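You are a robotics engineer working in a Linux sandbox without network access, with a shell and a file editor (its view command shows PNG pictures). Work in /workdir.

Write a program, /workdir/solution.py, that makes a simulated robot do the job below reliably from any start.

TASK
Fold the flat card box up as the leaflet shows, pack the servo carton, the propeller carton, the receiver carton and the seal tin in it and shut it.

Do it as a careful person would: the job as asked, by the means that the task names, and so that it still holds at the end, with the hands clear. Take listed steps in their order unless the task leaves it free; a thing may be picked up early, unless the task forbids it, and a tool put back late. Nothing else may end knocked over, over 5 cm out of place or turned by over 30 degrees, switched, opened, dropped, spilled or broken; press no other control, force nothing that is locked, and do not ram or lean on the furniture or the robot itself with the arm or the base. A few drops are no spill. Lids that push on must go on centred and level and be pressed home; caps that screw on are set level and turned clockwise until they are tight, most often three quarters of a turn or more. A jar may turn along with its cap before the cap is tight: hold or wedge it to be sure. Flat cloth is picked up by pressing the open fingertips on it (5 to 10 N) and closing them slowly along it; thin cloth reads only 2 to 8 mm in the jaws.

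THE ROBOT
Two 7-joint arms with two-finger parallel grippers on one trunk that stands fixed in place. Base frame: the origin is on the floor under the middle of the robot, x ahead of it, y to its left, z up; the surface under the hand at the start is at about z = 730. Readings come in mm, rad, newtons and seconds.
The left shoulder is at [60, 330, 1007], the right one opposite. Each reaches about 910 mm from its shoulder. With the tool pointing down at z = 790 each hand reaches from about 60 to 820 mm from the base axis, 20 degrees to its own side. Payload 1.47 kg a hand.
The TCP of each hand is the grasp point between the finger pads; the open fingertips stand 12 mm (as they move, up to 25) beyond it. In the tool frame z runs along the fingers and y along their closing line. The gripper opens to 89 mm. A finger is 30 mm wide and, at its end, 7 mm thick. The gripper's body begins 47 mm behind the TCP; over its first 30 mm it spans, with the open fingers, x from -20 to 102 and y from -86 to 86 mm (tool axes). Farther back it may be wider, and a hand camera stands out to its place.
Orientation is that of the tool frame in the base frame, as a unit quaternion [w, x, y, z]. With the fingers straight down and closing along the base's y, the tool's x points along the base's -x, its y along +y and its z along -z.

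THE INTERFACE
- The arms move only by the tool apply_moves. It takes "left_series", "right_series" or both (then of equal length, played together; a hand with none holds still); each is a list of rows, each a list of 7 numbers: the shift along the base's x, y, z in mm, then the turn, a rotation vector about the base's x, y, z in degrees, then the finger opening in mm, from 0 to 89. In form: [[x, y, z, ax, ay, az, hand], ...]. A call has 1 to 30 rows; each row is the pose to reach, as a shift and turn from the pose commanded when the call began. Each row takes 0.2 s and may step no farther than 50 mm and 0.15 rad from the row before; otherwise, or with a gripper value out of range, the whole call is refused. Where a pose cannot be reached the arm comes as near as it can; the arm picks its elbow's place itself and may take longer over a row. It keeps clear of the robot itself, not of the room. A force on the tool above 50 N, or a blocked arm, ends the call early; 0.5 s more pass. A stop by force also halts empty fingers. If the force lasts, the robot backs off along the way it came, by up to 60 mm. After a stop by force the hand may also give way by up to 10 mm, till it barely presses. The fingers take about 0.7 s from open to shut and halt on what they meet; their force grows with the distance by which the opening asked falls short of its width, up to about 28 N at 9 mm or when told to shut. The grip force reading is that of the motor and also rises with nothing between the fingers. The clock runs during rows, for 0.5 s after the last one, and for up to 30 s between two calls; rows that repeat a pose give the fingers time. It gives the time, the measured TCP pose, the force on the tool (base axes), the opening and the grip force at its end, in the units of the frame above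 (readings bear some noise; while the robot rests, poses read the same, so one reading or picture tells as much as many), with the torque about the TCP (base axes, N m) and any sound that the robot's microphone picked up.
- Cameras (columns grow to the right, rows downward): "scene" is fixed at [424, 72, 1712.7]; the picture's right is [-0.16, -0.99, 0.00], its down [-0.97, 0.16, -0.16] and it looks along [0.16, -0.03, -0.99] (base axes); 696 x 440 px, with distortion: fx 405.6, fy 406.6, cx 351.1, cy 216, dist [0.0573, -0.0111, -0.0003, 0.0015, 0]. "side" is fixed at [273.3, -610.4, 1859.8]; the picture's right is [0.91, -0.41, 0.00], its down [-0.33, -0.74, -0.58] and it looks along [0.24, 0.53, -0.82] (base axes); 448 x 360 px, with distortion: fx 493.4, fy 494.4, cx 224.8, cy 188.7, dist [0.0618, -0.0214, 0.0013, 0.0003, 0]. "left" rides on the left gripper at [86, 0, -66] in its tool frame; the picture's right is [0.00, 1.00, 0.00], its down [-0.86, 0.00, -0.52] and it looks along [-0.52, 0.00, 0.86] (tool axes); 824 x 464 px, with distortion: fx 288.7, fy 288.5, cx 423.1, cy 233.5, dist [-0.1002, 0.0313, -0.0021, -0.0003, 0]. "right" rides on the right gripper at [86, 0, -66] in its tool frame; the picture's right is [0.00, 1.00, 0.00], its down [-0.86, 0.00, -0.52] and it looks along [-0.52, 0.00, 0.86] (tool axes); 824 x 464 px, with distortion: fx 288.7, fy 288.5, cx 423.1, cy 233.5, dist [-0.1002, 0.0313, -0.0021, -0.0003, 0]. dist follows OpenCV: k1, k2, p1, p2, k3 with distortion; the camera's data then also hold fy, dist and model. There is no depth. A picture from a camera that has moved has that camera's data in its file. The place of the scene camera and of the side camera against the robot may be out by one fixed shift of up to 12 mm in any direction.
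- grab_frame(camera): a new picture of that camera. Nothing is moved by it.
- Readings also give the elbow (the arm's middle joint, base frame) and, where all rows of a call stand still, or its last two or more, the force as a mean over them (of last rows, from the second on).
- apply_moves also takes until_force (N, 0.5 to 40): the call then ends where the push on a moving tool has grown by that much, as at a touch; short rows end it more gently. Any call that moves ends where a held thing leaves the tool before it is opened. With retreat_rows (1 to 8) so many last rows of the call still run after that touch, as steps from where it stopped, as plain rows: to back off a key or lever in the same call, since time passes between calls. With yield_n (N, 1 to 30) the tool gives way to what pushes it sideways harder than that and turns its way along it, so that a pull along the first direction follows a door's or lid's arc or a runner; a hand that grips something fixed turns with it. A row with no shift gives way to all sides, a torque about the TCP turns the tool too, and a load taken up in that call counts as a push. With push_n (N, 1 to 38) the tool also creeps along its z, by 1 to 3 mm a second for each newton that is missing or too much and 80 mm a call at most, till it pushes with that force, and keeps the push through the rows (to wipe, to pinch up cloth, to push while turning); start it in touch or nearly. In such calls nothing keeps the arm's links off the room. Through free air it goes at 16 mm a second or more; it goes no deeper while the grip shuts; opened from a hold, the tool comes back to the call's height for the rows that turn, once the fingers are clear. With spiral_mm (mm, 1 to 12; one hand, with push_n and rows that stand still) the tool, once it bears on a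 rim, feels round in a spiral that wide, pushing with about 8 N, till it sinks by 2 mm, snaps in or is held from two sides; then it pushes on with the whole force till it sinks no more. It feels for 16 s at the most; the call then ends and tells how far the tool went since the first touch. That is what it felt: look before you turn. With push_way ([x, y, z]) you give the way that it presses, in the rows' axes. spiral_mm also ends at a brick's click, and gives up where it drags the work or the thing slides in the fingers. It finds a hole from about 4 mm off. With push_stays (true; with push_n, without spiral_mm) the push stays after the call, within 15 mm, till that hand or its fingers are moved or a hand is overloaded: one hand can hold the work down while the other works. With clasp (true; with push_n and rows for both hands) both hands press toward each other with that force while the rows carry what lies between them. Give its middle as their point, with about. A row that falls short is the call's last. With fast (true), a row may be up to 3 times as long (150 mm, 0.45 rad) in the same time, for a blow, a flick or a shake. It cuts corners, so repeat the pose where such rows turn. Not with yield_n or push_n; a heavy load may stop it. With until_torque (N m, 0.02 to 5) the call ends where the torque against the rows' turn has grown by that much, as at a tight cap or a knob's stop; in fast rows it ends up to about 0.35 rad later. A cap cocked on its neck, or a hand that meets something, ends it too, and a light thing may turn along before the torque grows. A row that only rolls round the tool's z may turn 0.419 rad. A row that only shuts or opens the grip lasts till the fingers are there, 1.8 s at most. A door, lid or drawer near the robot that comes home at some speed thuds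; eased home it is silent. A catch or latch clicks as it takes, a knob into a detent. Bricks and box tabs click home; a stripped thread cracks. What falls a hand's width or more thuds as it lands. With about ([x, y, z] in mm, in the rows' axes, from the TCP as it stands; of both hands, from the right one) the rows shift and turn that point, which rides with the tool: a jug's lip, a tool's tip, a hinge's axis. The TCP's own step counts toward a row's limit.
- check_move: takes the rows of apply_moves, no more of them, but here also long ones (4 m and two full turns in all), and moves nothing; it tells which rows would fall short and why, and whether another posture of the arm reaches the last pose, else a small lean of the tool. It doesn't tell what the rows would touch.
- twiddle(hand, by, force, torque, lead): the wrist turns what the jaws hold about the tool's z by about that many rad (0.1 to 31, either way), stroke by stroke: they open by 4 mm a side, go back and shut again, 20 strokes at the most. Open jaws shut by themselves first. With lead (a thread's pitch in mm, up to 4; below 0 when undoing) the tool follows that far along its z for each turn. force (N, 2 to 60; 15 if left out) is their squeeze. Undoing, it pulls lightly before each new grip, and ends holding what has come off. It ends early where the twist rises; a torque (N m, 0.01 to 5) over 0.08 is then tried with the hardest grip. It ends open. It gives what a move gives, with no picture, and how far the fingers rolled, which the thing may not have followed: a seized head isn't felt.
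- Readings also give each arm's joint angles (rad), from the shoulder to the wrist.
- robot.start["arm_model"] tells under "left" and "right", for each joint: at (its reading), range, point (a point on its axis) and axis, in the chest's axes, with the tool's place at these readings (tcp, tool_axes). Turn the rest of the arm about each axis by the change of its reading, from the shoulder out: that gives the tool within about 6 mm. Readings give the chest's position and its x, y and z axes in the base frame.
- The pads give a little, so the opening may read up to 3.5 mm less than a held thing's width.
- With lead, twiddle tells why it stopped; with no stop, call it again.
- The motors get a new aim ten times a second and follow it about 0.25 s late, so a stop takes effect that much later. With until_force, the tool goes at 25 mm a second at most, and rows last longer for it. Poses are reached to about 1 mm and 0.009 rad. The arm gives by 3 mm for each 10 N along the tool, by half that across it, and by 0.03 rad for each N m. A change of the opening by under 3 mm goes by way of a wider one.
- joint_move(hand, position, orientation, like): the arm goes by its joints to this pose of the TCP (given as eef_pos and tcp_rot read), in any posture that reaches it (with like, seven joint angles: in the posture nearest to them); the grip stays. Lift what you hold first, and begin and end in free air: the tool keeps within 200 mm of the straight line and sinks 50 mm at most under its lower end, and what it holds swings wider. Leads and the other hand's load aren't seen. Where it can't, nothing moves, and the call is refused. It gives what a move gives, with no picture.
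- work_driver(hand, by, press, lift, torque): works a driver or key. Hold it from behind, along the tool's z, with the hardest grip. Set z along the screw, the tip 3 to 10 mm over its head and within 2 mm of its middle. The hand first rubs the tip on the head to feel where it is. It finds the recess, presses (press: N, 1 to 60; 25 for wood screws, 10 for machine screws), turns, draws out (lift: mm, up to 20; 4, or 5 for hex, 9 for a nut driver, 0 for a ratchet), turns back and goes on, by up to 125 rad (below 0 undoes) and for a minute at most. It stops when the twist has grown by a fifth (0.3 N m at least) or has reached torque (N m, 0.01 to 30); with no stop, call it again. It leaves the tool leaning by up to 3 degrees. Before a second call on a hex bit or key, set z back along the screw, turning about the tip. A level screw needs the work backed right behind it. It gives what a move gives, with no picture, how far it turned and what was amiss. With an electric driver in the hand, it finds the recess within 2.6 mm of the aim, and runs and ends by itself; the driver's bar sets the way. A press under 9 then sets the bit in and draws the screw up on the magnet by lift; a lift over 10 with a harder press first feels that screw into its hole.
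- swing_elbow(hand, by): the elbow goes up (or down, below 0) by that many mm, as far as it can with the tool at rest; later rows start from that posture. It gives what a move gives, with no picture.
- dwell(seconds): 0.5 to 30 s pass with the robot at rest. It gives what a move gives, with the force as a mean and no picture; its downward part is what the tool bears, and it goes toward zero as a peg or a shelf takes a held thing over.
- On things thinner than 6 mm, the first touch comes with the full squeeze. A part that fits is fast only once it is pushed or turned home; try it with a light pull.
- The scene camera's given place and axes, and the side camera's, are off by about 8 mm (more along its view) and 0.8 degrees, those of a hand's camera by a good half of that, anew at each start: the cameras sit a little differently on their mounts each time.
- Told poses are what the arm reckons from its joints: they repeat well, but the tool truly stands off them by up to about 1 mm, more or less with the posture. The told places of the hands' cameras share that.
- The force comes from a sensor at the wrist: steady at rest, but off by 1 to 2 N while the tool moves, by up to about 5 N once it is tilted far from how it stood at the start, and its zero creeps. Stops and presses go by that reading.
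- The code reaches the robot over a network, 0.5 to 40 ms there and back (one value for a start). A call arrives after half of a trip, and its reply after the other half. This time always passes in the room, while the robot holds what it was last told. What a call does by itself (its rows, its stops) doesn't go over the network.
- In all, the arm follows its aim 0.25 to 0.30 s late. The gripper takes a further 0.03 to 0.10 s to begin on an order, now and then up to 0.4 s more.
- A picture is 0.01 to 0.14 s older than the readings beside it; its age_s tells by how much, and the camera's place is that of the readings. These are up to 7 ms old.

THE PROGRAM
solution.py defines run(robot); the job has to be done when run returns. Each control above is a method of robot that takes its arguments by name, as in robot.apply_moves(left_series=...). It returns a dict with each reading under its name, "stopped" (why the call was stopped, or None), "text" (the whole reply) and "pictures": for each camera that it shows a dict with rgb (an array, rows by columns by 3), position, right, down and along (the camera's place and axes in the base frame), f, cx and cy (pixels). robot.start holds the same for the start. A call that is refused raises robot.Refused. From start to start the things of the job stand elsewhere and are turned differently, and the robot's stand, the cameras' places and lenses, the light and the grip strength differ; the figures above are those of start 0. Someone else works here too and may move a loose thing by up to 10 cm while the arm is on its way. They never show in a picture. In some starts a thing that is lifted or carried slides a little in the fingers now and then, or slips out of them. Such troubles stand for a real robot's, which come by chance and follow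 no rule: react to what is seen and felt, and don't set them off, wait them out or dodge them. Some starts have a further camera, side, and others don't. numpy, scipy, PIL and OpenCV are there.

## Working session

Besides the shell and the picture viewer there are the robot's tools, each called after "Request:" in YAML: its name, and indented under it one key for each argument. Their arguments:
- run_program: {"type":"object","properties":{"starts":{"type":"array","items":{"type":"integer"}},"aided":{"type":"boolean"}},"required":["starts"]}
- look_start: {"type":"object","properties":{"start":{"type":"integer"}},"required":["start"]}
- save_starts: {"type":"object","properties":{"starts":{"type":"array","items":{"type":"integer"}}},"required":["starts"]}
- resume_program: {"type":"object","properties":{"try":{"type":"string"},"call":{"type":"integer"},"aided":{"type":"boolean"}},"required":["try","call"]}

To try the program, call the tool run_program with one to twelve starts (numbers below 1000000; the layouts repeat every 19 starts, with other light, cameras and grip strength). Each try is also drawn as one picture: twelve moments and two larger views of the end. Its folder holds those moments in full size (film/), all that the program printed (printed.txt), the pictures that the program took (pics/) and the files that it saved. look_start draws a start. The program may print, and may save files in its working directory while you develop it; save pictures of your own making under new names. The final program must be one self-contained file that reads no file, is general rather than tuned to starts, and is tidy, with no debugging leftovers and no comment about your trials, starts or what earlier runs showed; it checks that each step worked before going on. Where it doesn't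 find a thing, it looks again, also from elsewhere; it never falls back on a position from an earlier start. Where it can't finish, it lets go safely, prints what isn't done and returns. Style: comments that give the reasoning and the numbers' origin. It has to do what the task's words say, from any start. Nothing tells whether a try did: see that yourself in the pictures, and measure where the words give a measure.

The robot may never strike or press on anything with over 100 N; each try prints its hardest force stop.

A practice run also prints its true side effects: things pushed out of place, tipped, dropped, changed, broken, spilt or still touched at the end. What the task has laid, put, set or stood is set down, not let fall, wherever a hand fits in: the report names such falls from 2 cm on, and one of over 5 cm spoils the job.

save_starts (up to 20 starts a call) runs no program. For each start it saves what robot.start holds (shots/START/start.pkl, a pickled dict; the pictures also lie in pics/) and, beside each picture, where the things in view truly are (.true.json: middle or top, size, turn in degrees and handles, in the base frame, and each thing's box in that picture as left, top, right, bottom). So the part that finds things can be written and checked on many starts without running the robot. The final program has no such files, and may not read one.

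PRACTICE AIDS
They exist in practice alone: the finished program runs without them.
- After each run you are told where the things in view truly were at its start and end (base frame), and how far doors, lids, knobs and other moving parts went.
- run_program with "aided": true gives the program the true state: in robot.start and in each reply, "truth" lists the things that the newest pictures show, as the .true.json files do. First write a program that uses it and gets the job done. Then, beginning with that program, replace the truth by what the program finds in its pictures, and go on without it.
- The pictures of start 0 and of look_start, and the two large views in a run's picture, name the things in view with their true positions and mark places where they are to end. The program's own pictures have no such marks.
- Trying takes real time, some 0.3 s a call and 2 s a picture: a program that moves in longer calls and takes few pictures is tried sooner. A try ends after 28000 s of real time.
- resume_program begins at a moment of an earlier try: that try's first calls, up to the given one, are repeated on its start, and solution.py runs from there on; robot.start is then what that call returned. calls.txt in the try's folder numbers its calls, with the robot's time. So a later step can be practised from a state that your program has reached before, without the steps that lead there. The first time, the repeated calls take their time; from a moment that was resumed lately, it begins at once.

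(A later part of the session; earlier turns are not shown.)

View /workdir/pics/sc0.png

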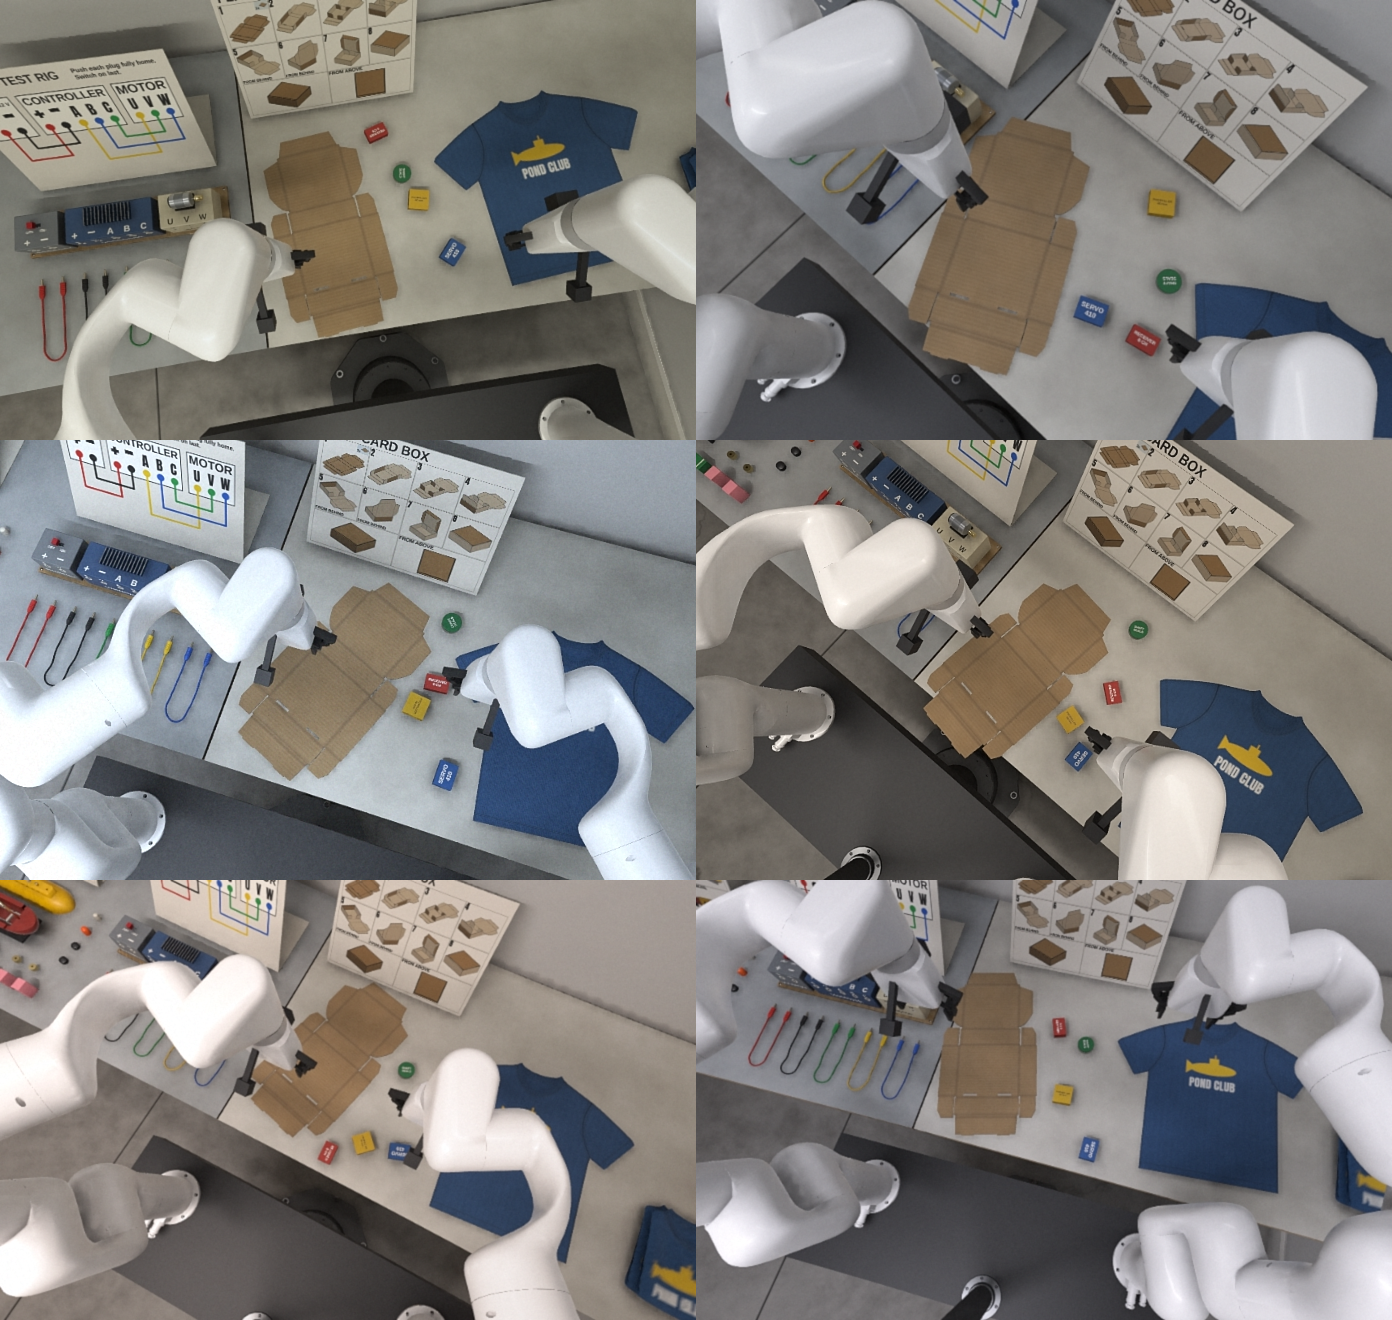

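View /workdir/pics/sc6.png

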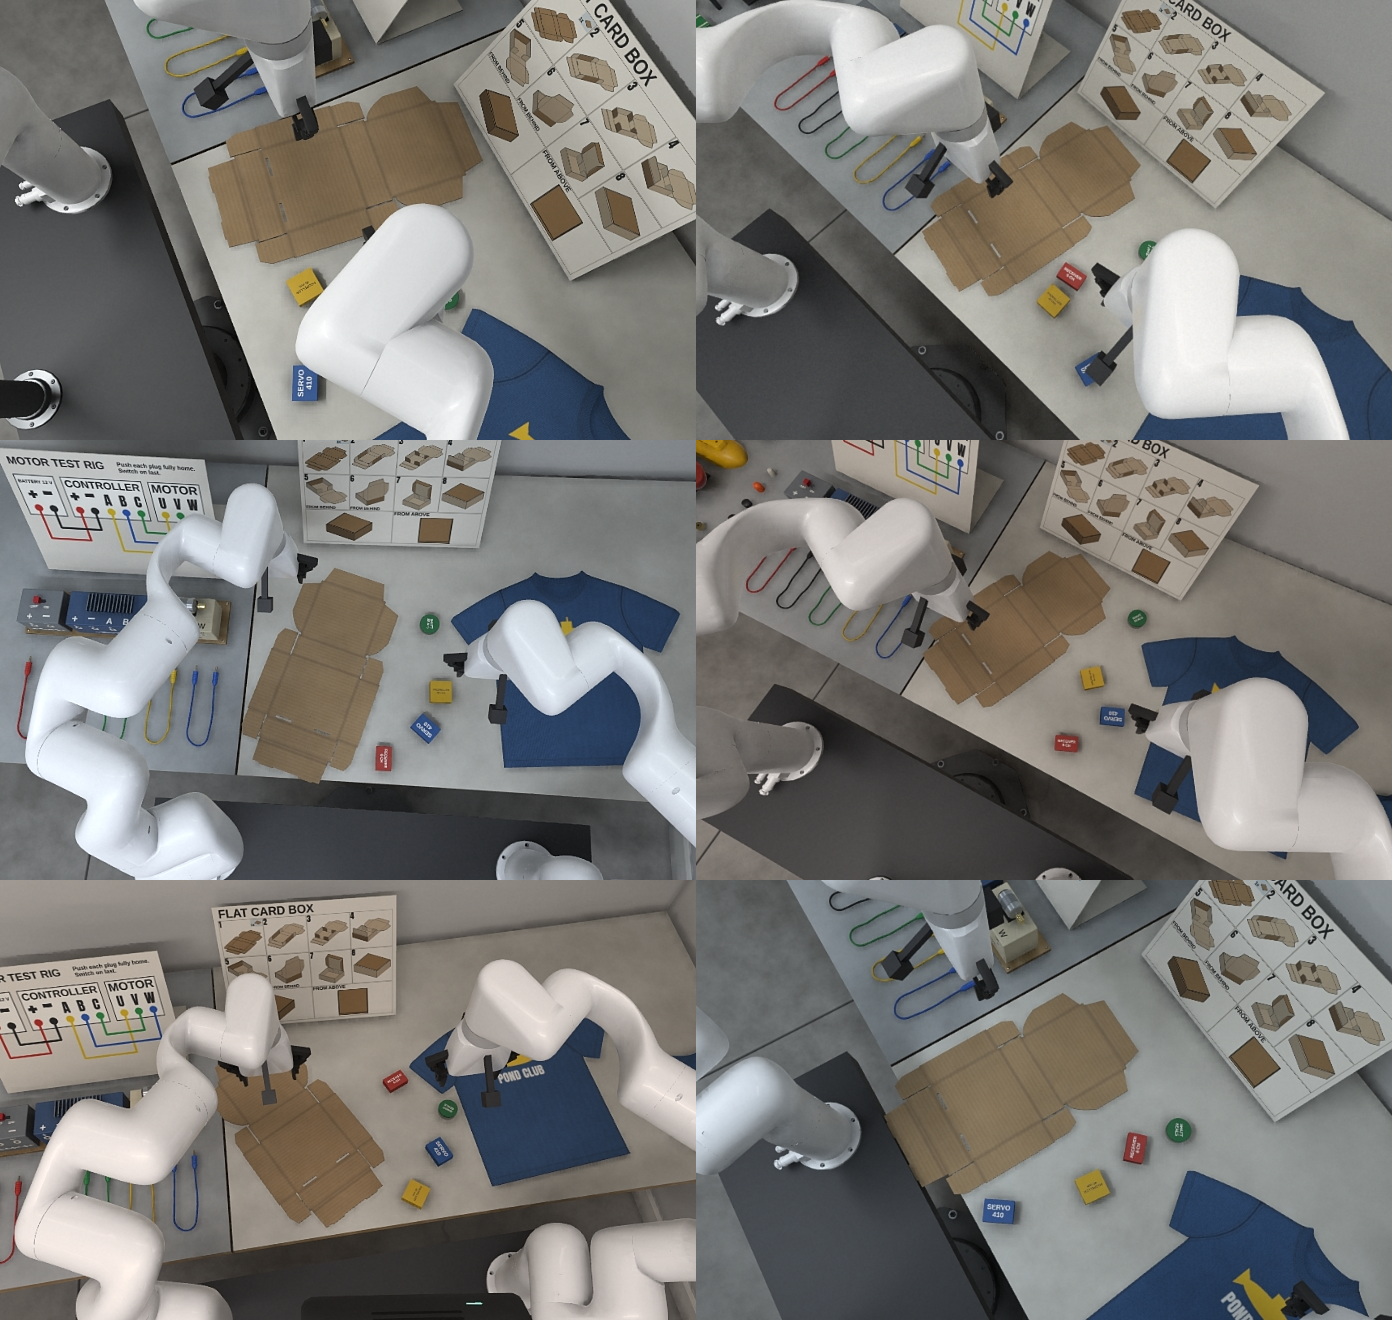

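View /workdir/pics/sc12.png

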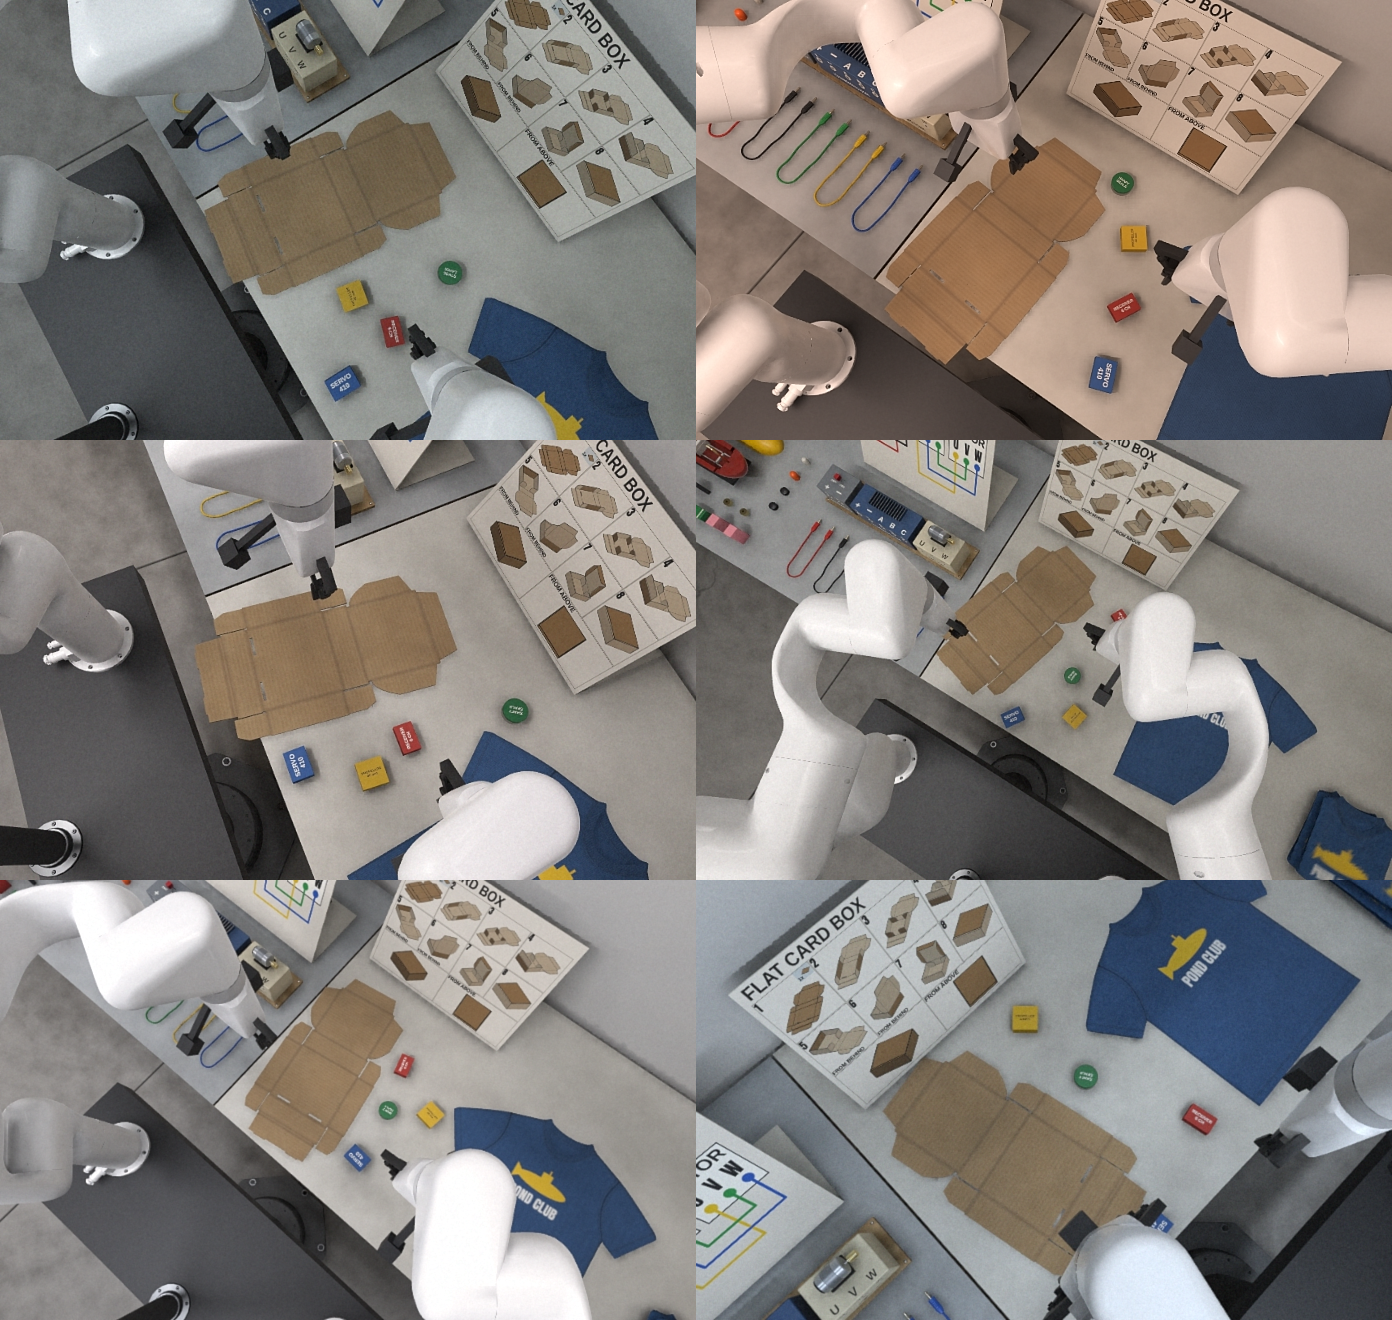

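```bash
cd /workdir; cat > geo.py <<'E'
import json,pickle,numpy as np
from collections import defaultdict
D=defaultdict(list)
for s in range(19):
    T={}
    for c in ['scene','right','left','side']:
        try: d=json.load(open(f'shots/{s}/pics/000_{c}.true.json'))
        except: continue
        for t in d['things']: T[t['name']]=t
    b=T['flat card box']; c=np.array(b['centre']); 
    a=np.radians(b['yaw']+90)
    R=np.array([[np.cos(a),-np.sin(a),0],[np.sin(a),np.cos(a),0],[0,0,1]])
    for n,t in T.items():
        if 'pivot' in t and 'card box' in n:
            D[n].append(np.r_[R.T@(np.array(t['centre'])-c),R.T@(np.array(t['pivot'])-c),R.T@np.array(t['axis']),R.T@(np.array(t.get('handles',[c])[0])-c), t['shut_open']])
        if n=='flat card box inside': D[n].append(R.T@(np.array(t['top'])-c))
    print(s,[ (n,t.get('centre'),t.get('size'),t.get('yaw')) for n,t in T.items() if 'card box' not in n and 'carton' not in n and 'tin' not in n and 'test' not in n])
np.set_printoptions(precision=1,suppress=True,linewidth=200)
for n,v in D.items(): print(n,len(v),np.mean(v,0))
E
python3 geo.py
python3 -c "
from PIL import Image
i=Image.open('/workdir/shots/17/pics/000_scene.png').crop((20,0,360,240)); i.resize((1360,960),Image.LANCZOS).save('/workdir/pics/a.png')"
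```

```text
0 []
1 [('club t-shirt', [516.0, -384.0, 732.0], None, None)]
2 []
3 []
4 []
5 [('club t-shirt', [516.0, -434.0, 732.0], None, None)]
6 []
7 []
8 []
9 []
10 []
11 [('club t-shirt', [516.0, -334.0, 732.0], None, None)]
12 []
13 []
14 [('club t-shirt', [566.0, -384.0, 732.0], None, None)]
15 []
16 []
17 []
18 []
flat card box inside 19 [1.8 0.1 2. ]
flat card box left side 19 [  0.2 108.2   0.    0.2  84.    0.    1.   -0.    0.    0.    0.    0.   90.    0. ]
flat card box left front ear 14 [-102.4  108.1    0.   -73.2  108.9    0.     0.     1.     0.  -125.1   98.4    0.    90.     0. ]
flat card box left back ear 18 [100.5 107.9   0.   73.5 108.6   0.   -0.   -1.    0.  120.9  98.2   0.   90.    0. ]
flat card box front wall 15 [-100.7    0.1    0.   -76.4    0.1    0.     0.     1.     0.     0.     0.     0.    90.     0. ]
flat card box back wall 18 [100.9   0.    0.   76.7   0.    0.   -0.   -1.    0.    0.    0.    0.   90.    0. ]
flat card box wall top 12 [-128.     0.1    0.  -124.7    0.1    0.     0.     1.     0.     0.     0.     0.    90.     0. ]
flat card box inner wall 11 [-155.1   -0.     0.  -131.4   -0.     0.     0.     1.     0.  -170.7    0.2    0.    90.     0. ]
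flat card box right front ear 7 [-102.7 -107.9    0.   -73.4 -108.3    0.     0.     1.     0.  -125.3 -103.5    0.    90.     0. ]
flat card box right side 13 [   0.1 -108.2    0.    -0.1  -83.9    0.    -1.     0.     0.     0.     0.     0.    90.     0. ]
flat card box lid 7 [196.5  -0.4   0.  124.9  -0.1   0.   -0.   -1.    0.    0.    0.    0.   90.    0. ]
flat card box right back ear 7 [ 100.  -108.     0.    73.  -108.9    0.    -0.    -1.     0.   120.6 -103.9    0.    90.     0. ]
flat card box right lid wing 6 [ 199.2  -98.2    0.   196.2  -79.7    0.    -1.     0.     0.   210.2 -111.8    0.    90.     0. ]
flat card box left lid wing 7 [199.6  97.6   0.  196.7  79.3   0.    1.   -0.    0.  210.7 111.3   0.   90.    0. ]
flat card box lid flap 4 [287.6  -0.9   0.  267.7  -0.7   0.   -0.   -1.    0.  299.8  -0.6   0.   90.    0. ]
```

View /workdir/pics/a.png

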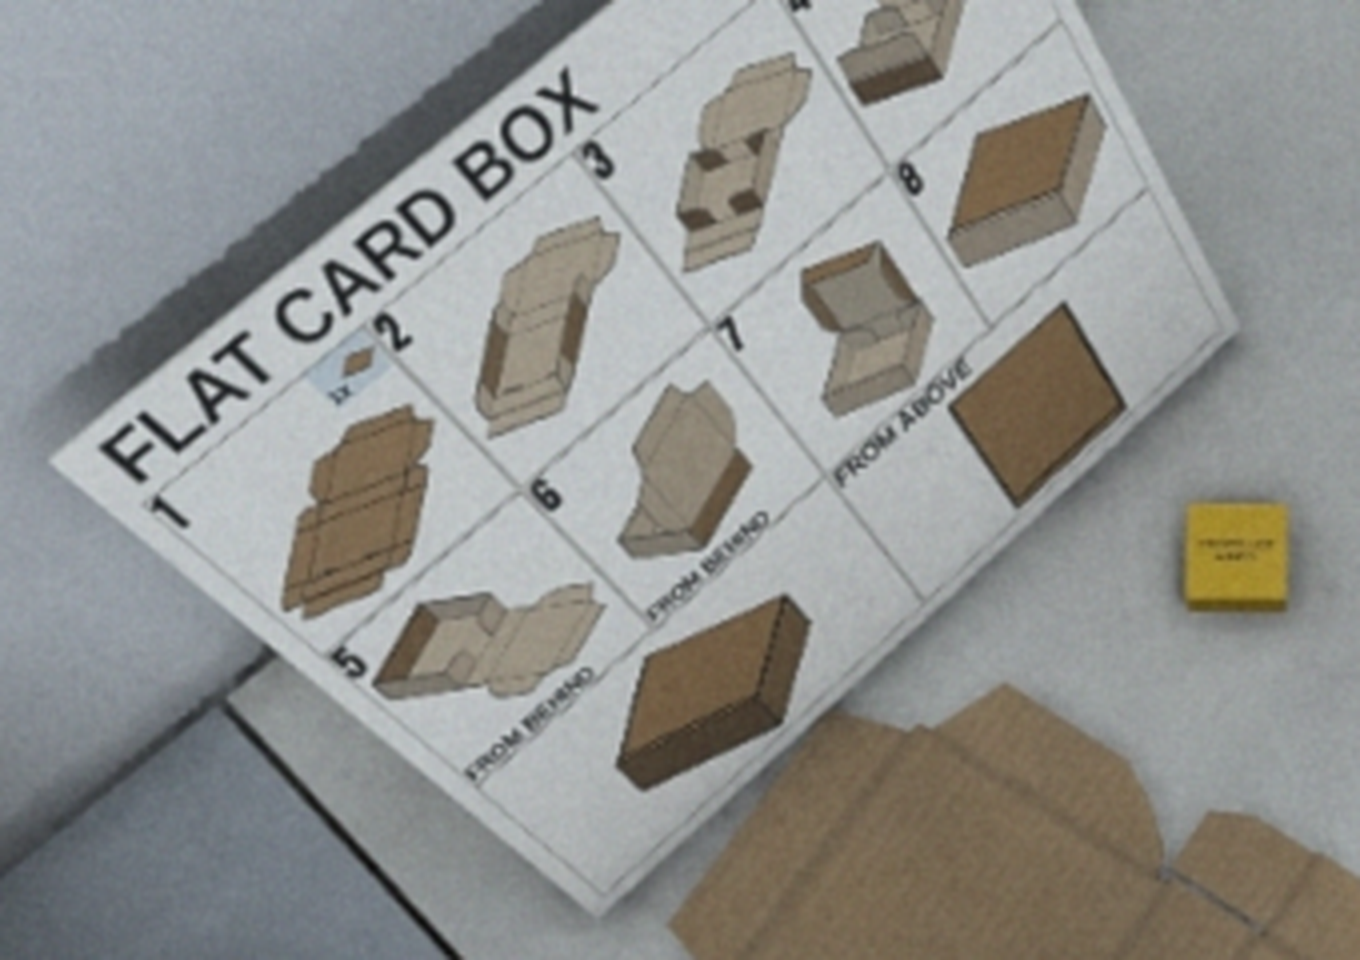

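```bash
cd /workdir; cat > lib0.py <<'E'
import numpy as np, cv2, time
from scipy.spatial.transform import Rotation as Rot
np.set_printoptions(precision=1, suppress=True, linewidth=200)
DOWN = np.array([[-1.,0,0],[0,1,0],[0,0,-1]])
def Rx(d): return Rot.from_euler('x',d,degrees=True).as_matrix()
def Ry(d): return Rot.from_euler('y',d,degrees=True).as_matrix()
def Rz(d): return Rot.from_euler('z',d,degrees=True).as_matrix()
def qmat(q): return Rot.from_quat([q[1],q[2],q[3],q[0]]).as_matrix()
def matq(R):
    q=Rot.from_matrix(R).as_quat(); return [q[3],q[0],q[1],q[2]]
class Arms:
    def __init__(s,robot):
        s.r=robot; s.last=robot.start; s.cmd={}
        for h in ('left','right'):
            s.sync(h, robot.start[h+'_gripper_width'])
    def pose(s,h): return np.array(s.last[h+'_eef_pos'],float), qmat(s.last[h+'_tcp_rot'])
    def sync(s,h,g=None):
        p,R=s.pose(h); s.cmd[h]=(p,R,s.cmd[h][2] if g is None else g)
    def move(s, step=40, rstep=7.5, hold=0, **kw):
        T={h:kw.pop(h) for h in ('left','right') if h in kw}
        T={h:(v if isinstance(v,list) else [v]) for h,v in T.items()}
        n=len(next(iter(T.values())))
        rows={h:[] for h in T}; cur={h:s.cmd[h] for h in T}
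        for i in range(n):
            nx={}; k=1
            for h in T:
                w=T[h][i]; w=tuple(w)+(None,)*(3-len(w))
                nx[h]=tuple(cur[h][j] if w[j] is None else (np.array(w[j],float) if j<2 else w[j]) for j in range(3))
                rv=Rot.from_matrix(nx[h][1]@cur[h][1].T).as_rotvec()
                k=max(k,int(np.ceil(np.linalg.norm(nx[h][0]-cur[h][0])/step)),int(np.ceil(np.degrees(np.linalg.norm(rv))/rstep)))
            for h in T:
                rv=Rot.from_matrix(nx[h][1]@cur[h][1].T).as_rotvec()
                for j in range(1,k+1):
                    f=j/k
                    rows[h].append((cur[h][0]+f*(nx[h][0]-cur[h][0]),Rot.from_rotvec(rv*f).as_matrix()@cur[h][1],cur[h][2]+f*(nx[h][2]-cur[h][2])))
                cur[h]=nx[h]
        for h in T: rows[h]+= [rows[h][-1]]*hold
        N=len(rows[h])
        for a in range(0,N,30):
            args={}
            for h in T:
                p0,R0,_=s.cmd[h]
                args[h+'_series']=[[*map(float,p-p0),*map(float,np.degrees(Rot.from_matrix(R@R0.T).as_rotvec())),float(np.clip(g,0,89))] for p,R,g in rows[h][a:a+30]]
            s.last=s.r.apply_moves(**args,**kw)
            for h in T: s.cmd[h]=rows[h][a:a+30][-1]
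            if s.last['stopped']:
                print('STOPPED',s.last['stopped'])
                for h in T: s.sync(h)
                break
        for h in T:
            p,R=s.pose(h)
            e=p-s.cmd[h][0]; er=np.degrees(Rot.from_matrix(R@s.cmd[h][1].T).magnitude())
            if np.linalg.norm(e)>2 or er>1.5: print('  off',h,e,round(er,1))
        return s.last
E
cat > exp.py <<'E'
def run(robot):
    A=Arms(robot)
    r=A.move(left=([620,130,930],Ry(-25)@DOWN,89), right=([400,-350,1000],None,89))
    print(r['text']); print(r.keys(), r['pictures'].keys())
    robot.grab_frame(camera='left')
    r=A.move(left=([720,130,900],Ry(-25)@DOWN,89))
    robot.grab_frame(camera='left')
    r=A.move(left=([600,120,900],Ry(31)@DOWN,89))
    robot.grab_frame(camera='left')
    r=A.move(left=([480,120,830],Ry(31)@DOWN,89))
    robot.grab_frame(camera='left')
    r=A.move(left=([720,120,830],Ry(31)@DOWN,89))
    robot.grab_frame(camera='left')
    # look at the right gripper from the left
    r=A.move(left=([450,200,950],DOWN,89))
    r=A.move(left=([450,120,930],Rz(-90)@Ry(-59)@DOWN,89),right=([450,-80,880],DOWN,89))
    robot.grab_frame(camera='left')
    r=A.move(right=([450,-80,880],Rz(90)@DOWN,89))
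    robot.grab_frame(camera='left')
    r=A.move(right=([450,-80,880],Rz(90)@DOWN,0),hold=3)
    robot.grab_frame(camera='left')
    r=A.move(right=([450,-80,880],Rz(90)@DOWN,40),hold=3)
    robot.grab_frame(camera='left')
    print(r['text'])
E
cat lib0.py exp.py > solution.py
```

```text
(no output)
```

Request:
run_program:
  starts: [0]
  aided: true

```text
start 0: the program ran to its end; ended at 21 s after 19 calls; force stops 0; side effects: none; picture: runs/002_start0/film.png
truly, at the start (base frame, mm): flat card box middle [508.0, 117.0, 731.0], turned -85.0 degrees; servo carton middle [469.0, -164.0, 740.0], turned -42.0 degrees; flat card box inside top [510.0, 117.0, 733.0], turned -85.0 degrees; propeller carton middle [607.0, -109.0, 739.0], turned -103.0 degrees; receiver carton middle [793.0, -35.0, 739.0], turned 106.0 degrees; seal tin middle [678.0, -80.0, 739.0], turned 170.0 degrees; flat card box left side middle [498.0, 225.0, 731.0], turned to 0.0 degrees (shut 90.0, open 0.0); flat card box left front ear middle [396.0, 216.0, 731.0], turned to -0.0 degrees (shut 90.0, open 0.0); flat card box left back ear middle [598.0, 234.0, 731.0], turned to 0.0 degrees (shut 90.0, open 0.0); flat card box front wall middle [408.0, 108.0, 731.0], turned to -0.0 degrees (shut 90.0, open 0.0); blue test plug middle [537.0, 367.0, 736.0], turned 90.0 degrees; flat card box back wall middle [608.0, 126.0, 731.0], turned to -0.0 degrees (shut 90.0, open 0.0); flat card box wall top middle [380.0, 106.0, 731.0], turned to -0.0 degrees (shut 90.0, open 0.0); blue test lead middle [442.0, 391.0, 733.0]; flat card box inner wall middle [353.0, 103.0, 731.0], turned to 0.0 degrees (shut 90.0, open 0.0); blue test plug middle [537.0, 413.0, 736.0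], turned 90.0 degrees
truly, at the end (base frame, mm): flat card box middle [508.0, 117.0, 731.0], turned -85.0 degrees; servo carton middle [469.0, -164.0, 740.0], turned -42.0 degrees; flat card box inside top [510.0, 117.0, 733.0], turned -85.0 degrees; propeller carton middle [607.0, -109.0, 739.0], turned -103.0 degrees; receiver carton middle [793.0, -35.0, 739.0], turned 106.0 degrees; seal tin middle [678.0, -80.0, 739.0], turned 170.0 degrees; flat card box inner wall middle [353.0, 103.0, 731.0], turned to 0.0 degrees (shut 90.0, open 0.0); flat card box wall top middle [380.0, 106.0, 731.0], turned to -0.0 degrees (shut 90.0, open 0.0); flat card box front wall middle [408.0, 108.0, 731.0], turned to -0.0 degrees (shut 90.0, open 0.0); flat card box left front ear middle [396.0, 216.0, 731.0], turned to -0.0 degrees (shut 90.0, open 0.0); flat card box right front ear middle [416.0, 0.0, 731.0], turned to -0.0 degrees (shut 90.0, open 0.0); flat card box right side middle [518.0, 10.0, 731.0], turned to 0.0 degrees (shut 90.0, open 0.0); flat card box left side middle [498.0, 225.0, 731.0], turned to 0.0 degrees (shut 90.0, open 0.0); flat card box right back ear middle [618.0, 19.0, 731.0], turned to 0.0 degrees (shut 90.0, open 0.0); flat card box back wall middle [608.0, 126.0, 731.0], turned to -0.0 degrees (shut 90.0, open 0.0); flat card box left back ear middle [598.0, 234.0, 731.0], turned to 0.0 degrees (shut 90.0, open 0.0)
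truly, parts that move: flat card box left side turns from 90 (shut) to 0 (open) degrees: 0 at the start, 0 to 0 on the way, 0 at the end; flat card box left front ear turns from 90 (shut) to 0 (open) degrees: -0 at the start, -0 to -0 on the way, -0 at the end; flat card box left back ear turns from 90 (shut) to 0 (open) degrees: 0 at the start, 0 to 0 on the way, 0 at the end; flat card box front wall turns from 90 (shut) to 0 (open) degrees: -0 at the start, -0 to -0 on the way, -0 at the end; flat card box back wall turns from 90 (shut) to 0 (open) degrees: -0 at the start, -0 to -0 on the way, -0 at the end; flat card box wall top turns from 90 (shut) to 0 (open) degrees: -0 at the start, -0 to -0 on the way, -0 at the end; flat card box inner wall turns from 90 (shut) to 0 (open) degrees: 0 at the start, 0 to 0 on the way, 0 at the end; flat card box lid turns from 90 (shut) to 0 (open) degrees: 0 at the start, 0 to 0 on the way, 0 at the end
 [0.215, 0.003, 0.977, -0.001]
left_contact_force: [0.4, -0.6, -0.7]
left_moment: [0.03, -0.01, 0.01]
left_gripper_width: 88.8
left_finger_force: 0.0
left_joint angles: [2.545, -0.424, -2.073, 1.979, -0.867, 0.696, -2.176]
left_elbow: [204.9, 373.0, 1264.1]
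right_eef_pos: [399.6, -350.0, 999.9]
right_tcp_rot: [0.002, 0.0, 1.0, 0.001]
right_contact_force: [0.2, 0.3, -0.1]
right_moment: [-0.03, 0.03, 0.01]
right_gripper_width: 88.8
right_finger_force: 0.1
right_joint angles: [1.293, -1.018, -0.939, 2.323, -0.757, 1.574, -2.478]
right_elbow: [37.1, -566.0, 1187.0]
left joints allow a turn about the tool's z of: [1.047, -5.411]
right joints allow a turn about the tool's z of: [6.283, -1.047]
chest position: [-0.0, -0.2, 1007.0]
chest axes: [[1.0, -0.0002, -0.0001], [0.0002, 1.0, 0.0], [0.0001, 0.0, 1.0]]
dict_keys(['stopped', 'text', 't', 'left_eef_pos', 'left_tcp_rot', 'left_contact_force', 'left_moment', 'left_gripper_width', 'left_finger_force', 'left_joint angles', 'left_elbow', 'right_eef_pos', 'right_tcp_rot', 'right_contact_force', 'right_moment', 'right_gripper_width', 'right_finger_force', 'right_joint angles', 'right_elbow', "left joints allow a turn about the tool's z of", "right joints allow a turn about the tool's z of", 'chest position', 'chest axes', 'truth', 'pictures']) dict_keys([])
  off left [12.3  1.2  0. ] 5.8
  off left [11.4  1.2  0.2] 5.9
  off left [-93.5   1.5  -0.2] 5.8
  off left [-94.1   1.5  -0.3] 6.0
  off left [-93.7  23.3   7. ] 29.4
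  off right [-10.2 -57.9  26. ] 0.2
  off right [-10.5 -57.9  25.5] 13.1
  off right [-10.3 -58.5  25.8] 13.1
  off right [-10.4 -58.5  25.7] 13.1
t: 20.8
left_eef_pos: [356.3, 143.6, 936.9]
left_tcp_rot: [0.301, 0.447, 0.792, -0.287]
left_contact_force: [-0.1, 0.1, 0.3]
left_mean force: [-0.11, -0.05, 0.21]
left_moment: [-0.04, -0.01, -0.01]
left_gripper_width: 88.8
left_finger_force: 0.0
left_joint angles: [1.41, -2.018, -1.428, 2.864, -1.422, 1.194, -3.061]
left_elbow: [67.9, 602.0, 887.0]
right_eef_pos: [439.6, -138.5, 905.7]
right_tcp_rot: [-0.001, -0.622, 0.783, -0.001]
right_contact_force: [0.0, 0.0, -0.1]
right_mean force: [-0.02, -0.03, -0.01]
right_moment: [0.0, 0.0, 0.0]
right_gripper_width: 40.0
right_finger_force: 0.0
right_joint angles: [2.41, -1.77, -1.072, 2.171, -1.452, 2.096, -3.063]
right_elbow: [308.0, -491.2, 974.0]
right joints allow a turn about the tool's z of: [6.283, 0.0]
chest position: [-0.0, -0.1, 1007.0]
chest axes: [[1.0, 0.0, 0.0], [0.0, 1.0, 0.0], [0.0, 0.0, 1.0]]
```

```bash
cd /workdir; ls -R runs/002_start0; cat runs/002_start0/calls.txt; cat runs/002_start0/printed.txt | head -8
```

```text
runs/002_start0:
calls.txt
film
film.png
pics
printed.txt
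solution.py

runs/002_start0/film:
00_0s.png
01_0s.png
02_5s.png
03_5s.png
04_5s.png
05_11s.png
06_11s.png
07_17s.png
08_17s.png
09_17s.png
10_21s.png
11_21s.png

runs/002_start0/pics:
000_left.json
000_left.png
000_right.json
000_right.png
000_scene.json
000_scene.png
000_side.json
000_side.png
002_left.json
002_left.png
004_left.json
004_left.png
007_left.json
007_left.png
009_left.json
009_left.png
011_left.json
011_left.png
015_left.json
015_left.png
018_left.json
018_left.png
020_left.json
020_left.png
022_left.json
022_left.png
1 1.6 s apply_moves
2 1.6 s grab_frame
3 3.0 s apply_moves
4 3.0 s grab_frame
5 5.4 s apply_moves
6 5.4 s grab_frame
7 7.0 s apply_moves
8 7.0 s grab_frame
9 8.6 s apply_moves
10 8.6 s grab_frame
11 10.9 s apply_moves
12 13.7 s apply_moves
13 13.7 s grab_frame
14 16.5 s apply_moves
15 16.6 s grab_frame
16 18.5 s apply_moves
17 18.6 s grab_frame
18 20.8 s apply_moves
19 20.8 s grab_frame
t: 1.6
left_eef_pos: [620.7, 129.5, 930.2]
left_tcp_rot: [0.215, 0.003, 0.977, -0.001]
left_contact_force: [0.4, -0.6, -0.7]
left_moment: [0.03, -0.01, 0.01]
left_gripper_width: 88.8
left_finger_force: 0.0
left_joint angles: [2.545, -0.424, -2.073, 1.979, -0.867, 0.696, -2.176]
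```

View /workdir/runs/002_start0/film.png

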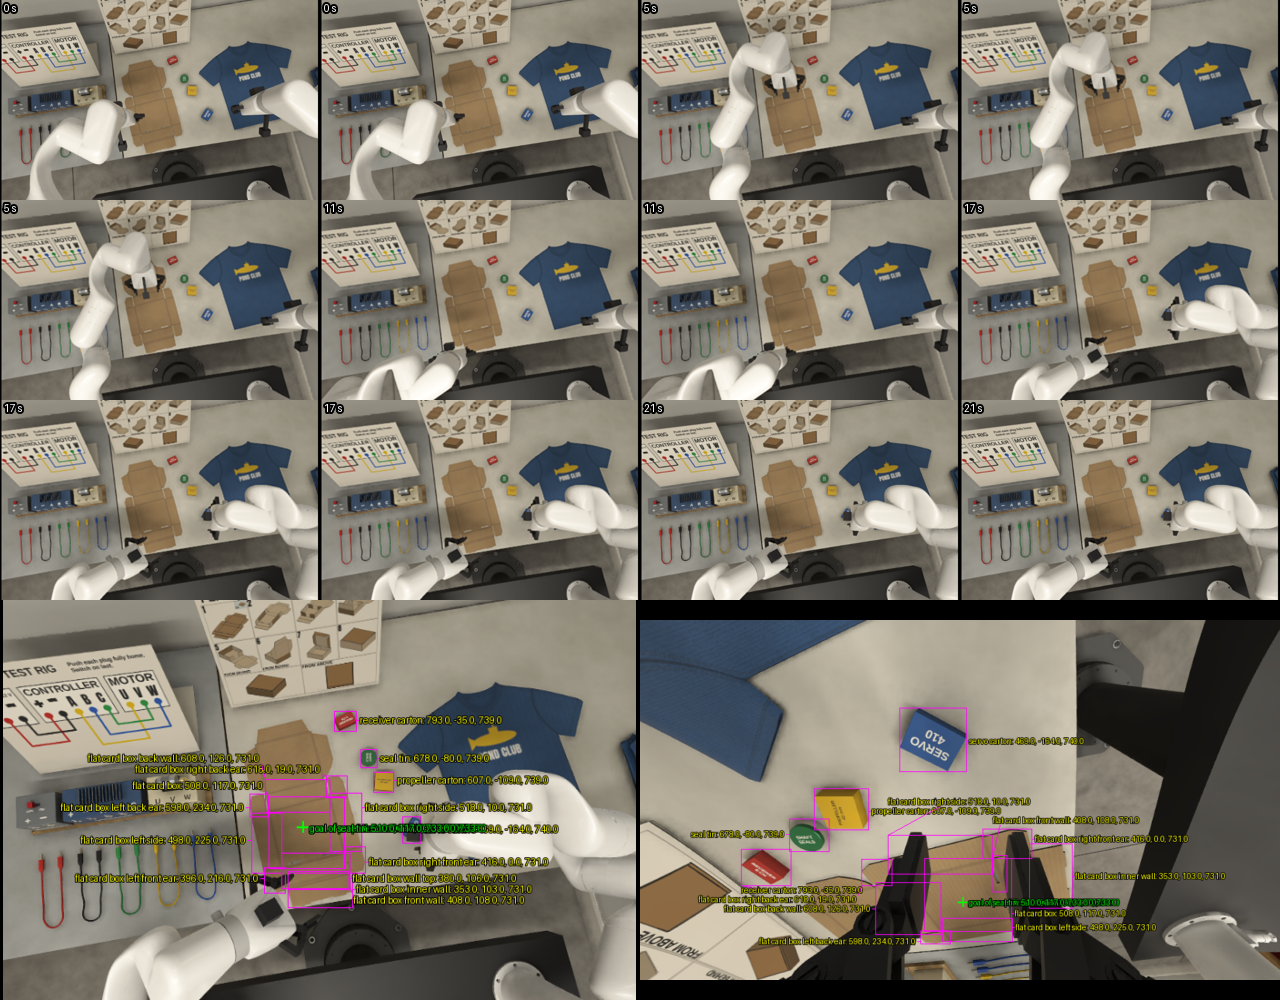

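```bash
cd /workdir; cat > mont.py <<'E'
import sys
from PIL import Image, ImageDraw
# usage: mont.py out cols scale [rot] files...
out=sys.argv[1]; cols=int(sys.argv[2]); sc=float(sys.argv[3]); fs=sys.argv[4:]
ims=[]
for f in fs:
    i=Image.open(f).convert('RGB')
    if ('left' in f or 'right' in f) and 'pics/0' in f or ('_left.png' in f or '_right.png' in f): i=i.rotate(180)
    i=i.resize((int(i.width*sc),int(i.height*sc)),Image.LANCZOS)
    ImageDraw.Draw(i).text((3,3),f.split('/')[-1],fill=(255,0,0))
    ims.append(i)
w=max(i.width for i in ims); h=max(i.height for i in ims)
W=Image.new('RGB',(w*cols,h*((len(ims)+cols-1)//cols)))
for j,i in enumerate(ims): W.paste(i,((j%cols)*w,(j//cols)*h))
W.save(out)
E
P=runs/002_start0/pics; python3 mont.py pics/a.png 1 1.8 $P/004_left.png;  python3 mont.py pics/b.png 2 0.9 $P/002_left.png $P/007_left.png $P/009_left.png $P/011_left.png $P/015_left.png $P/020_left.png
```

```text
(no output)
```

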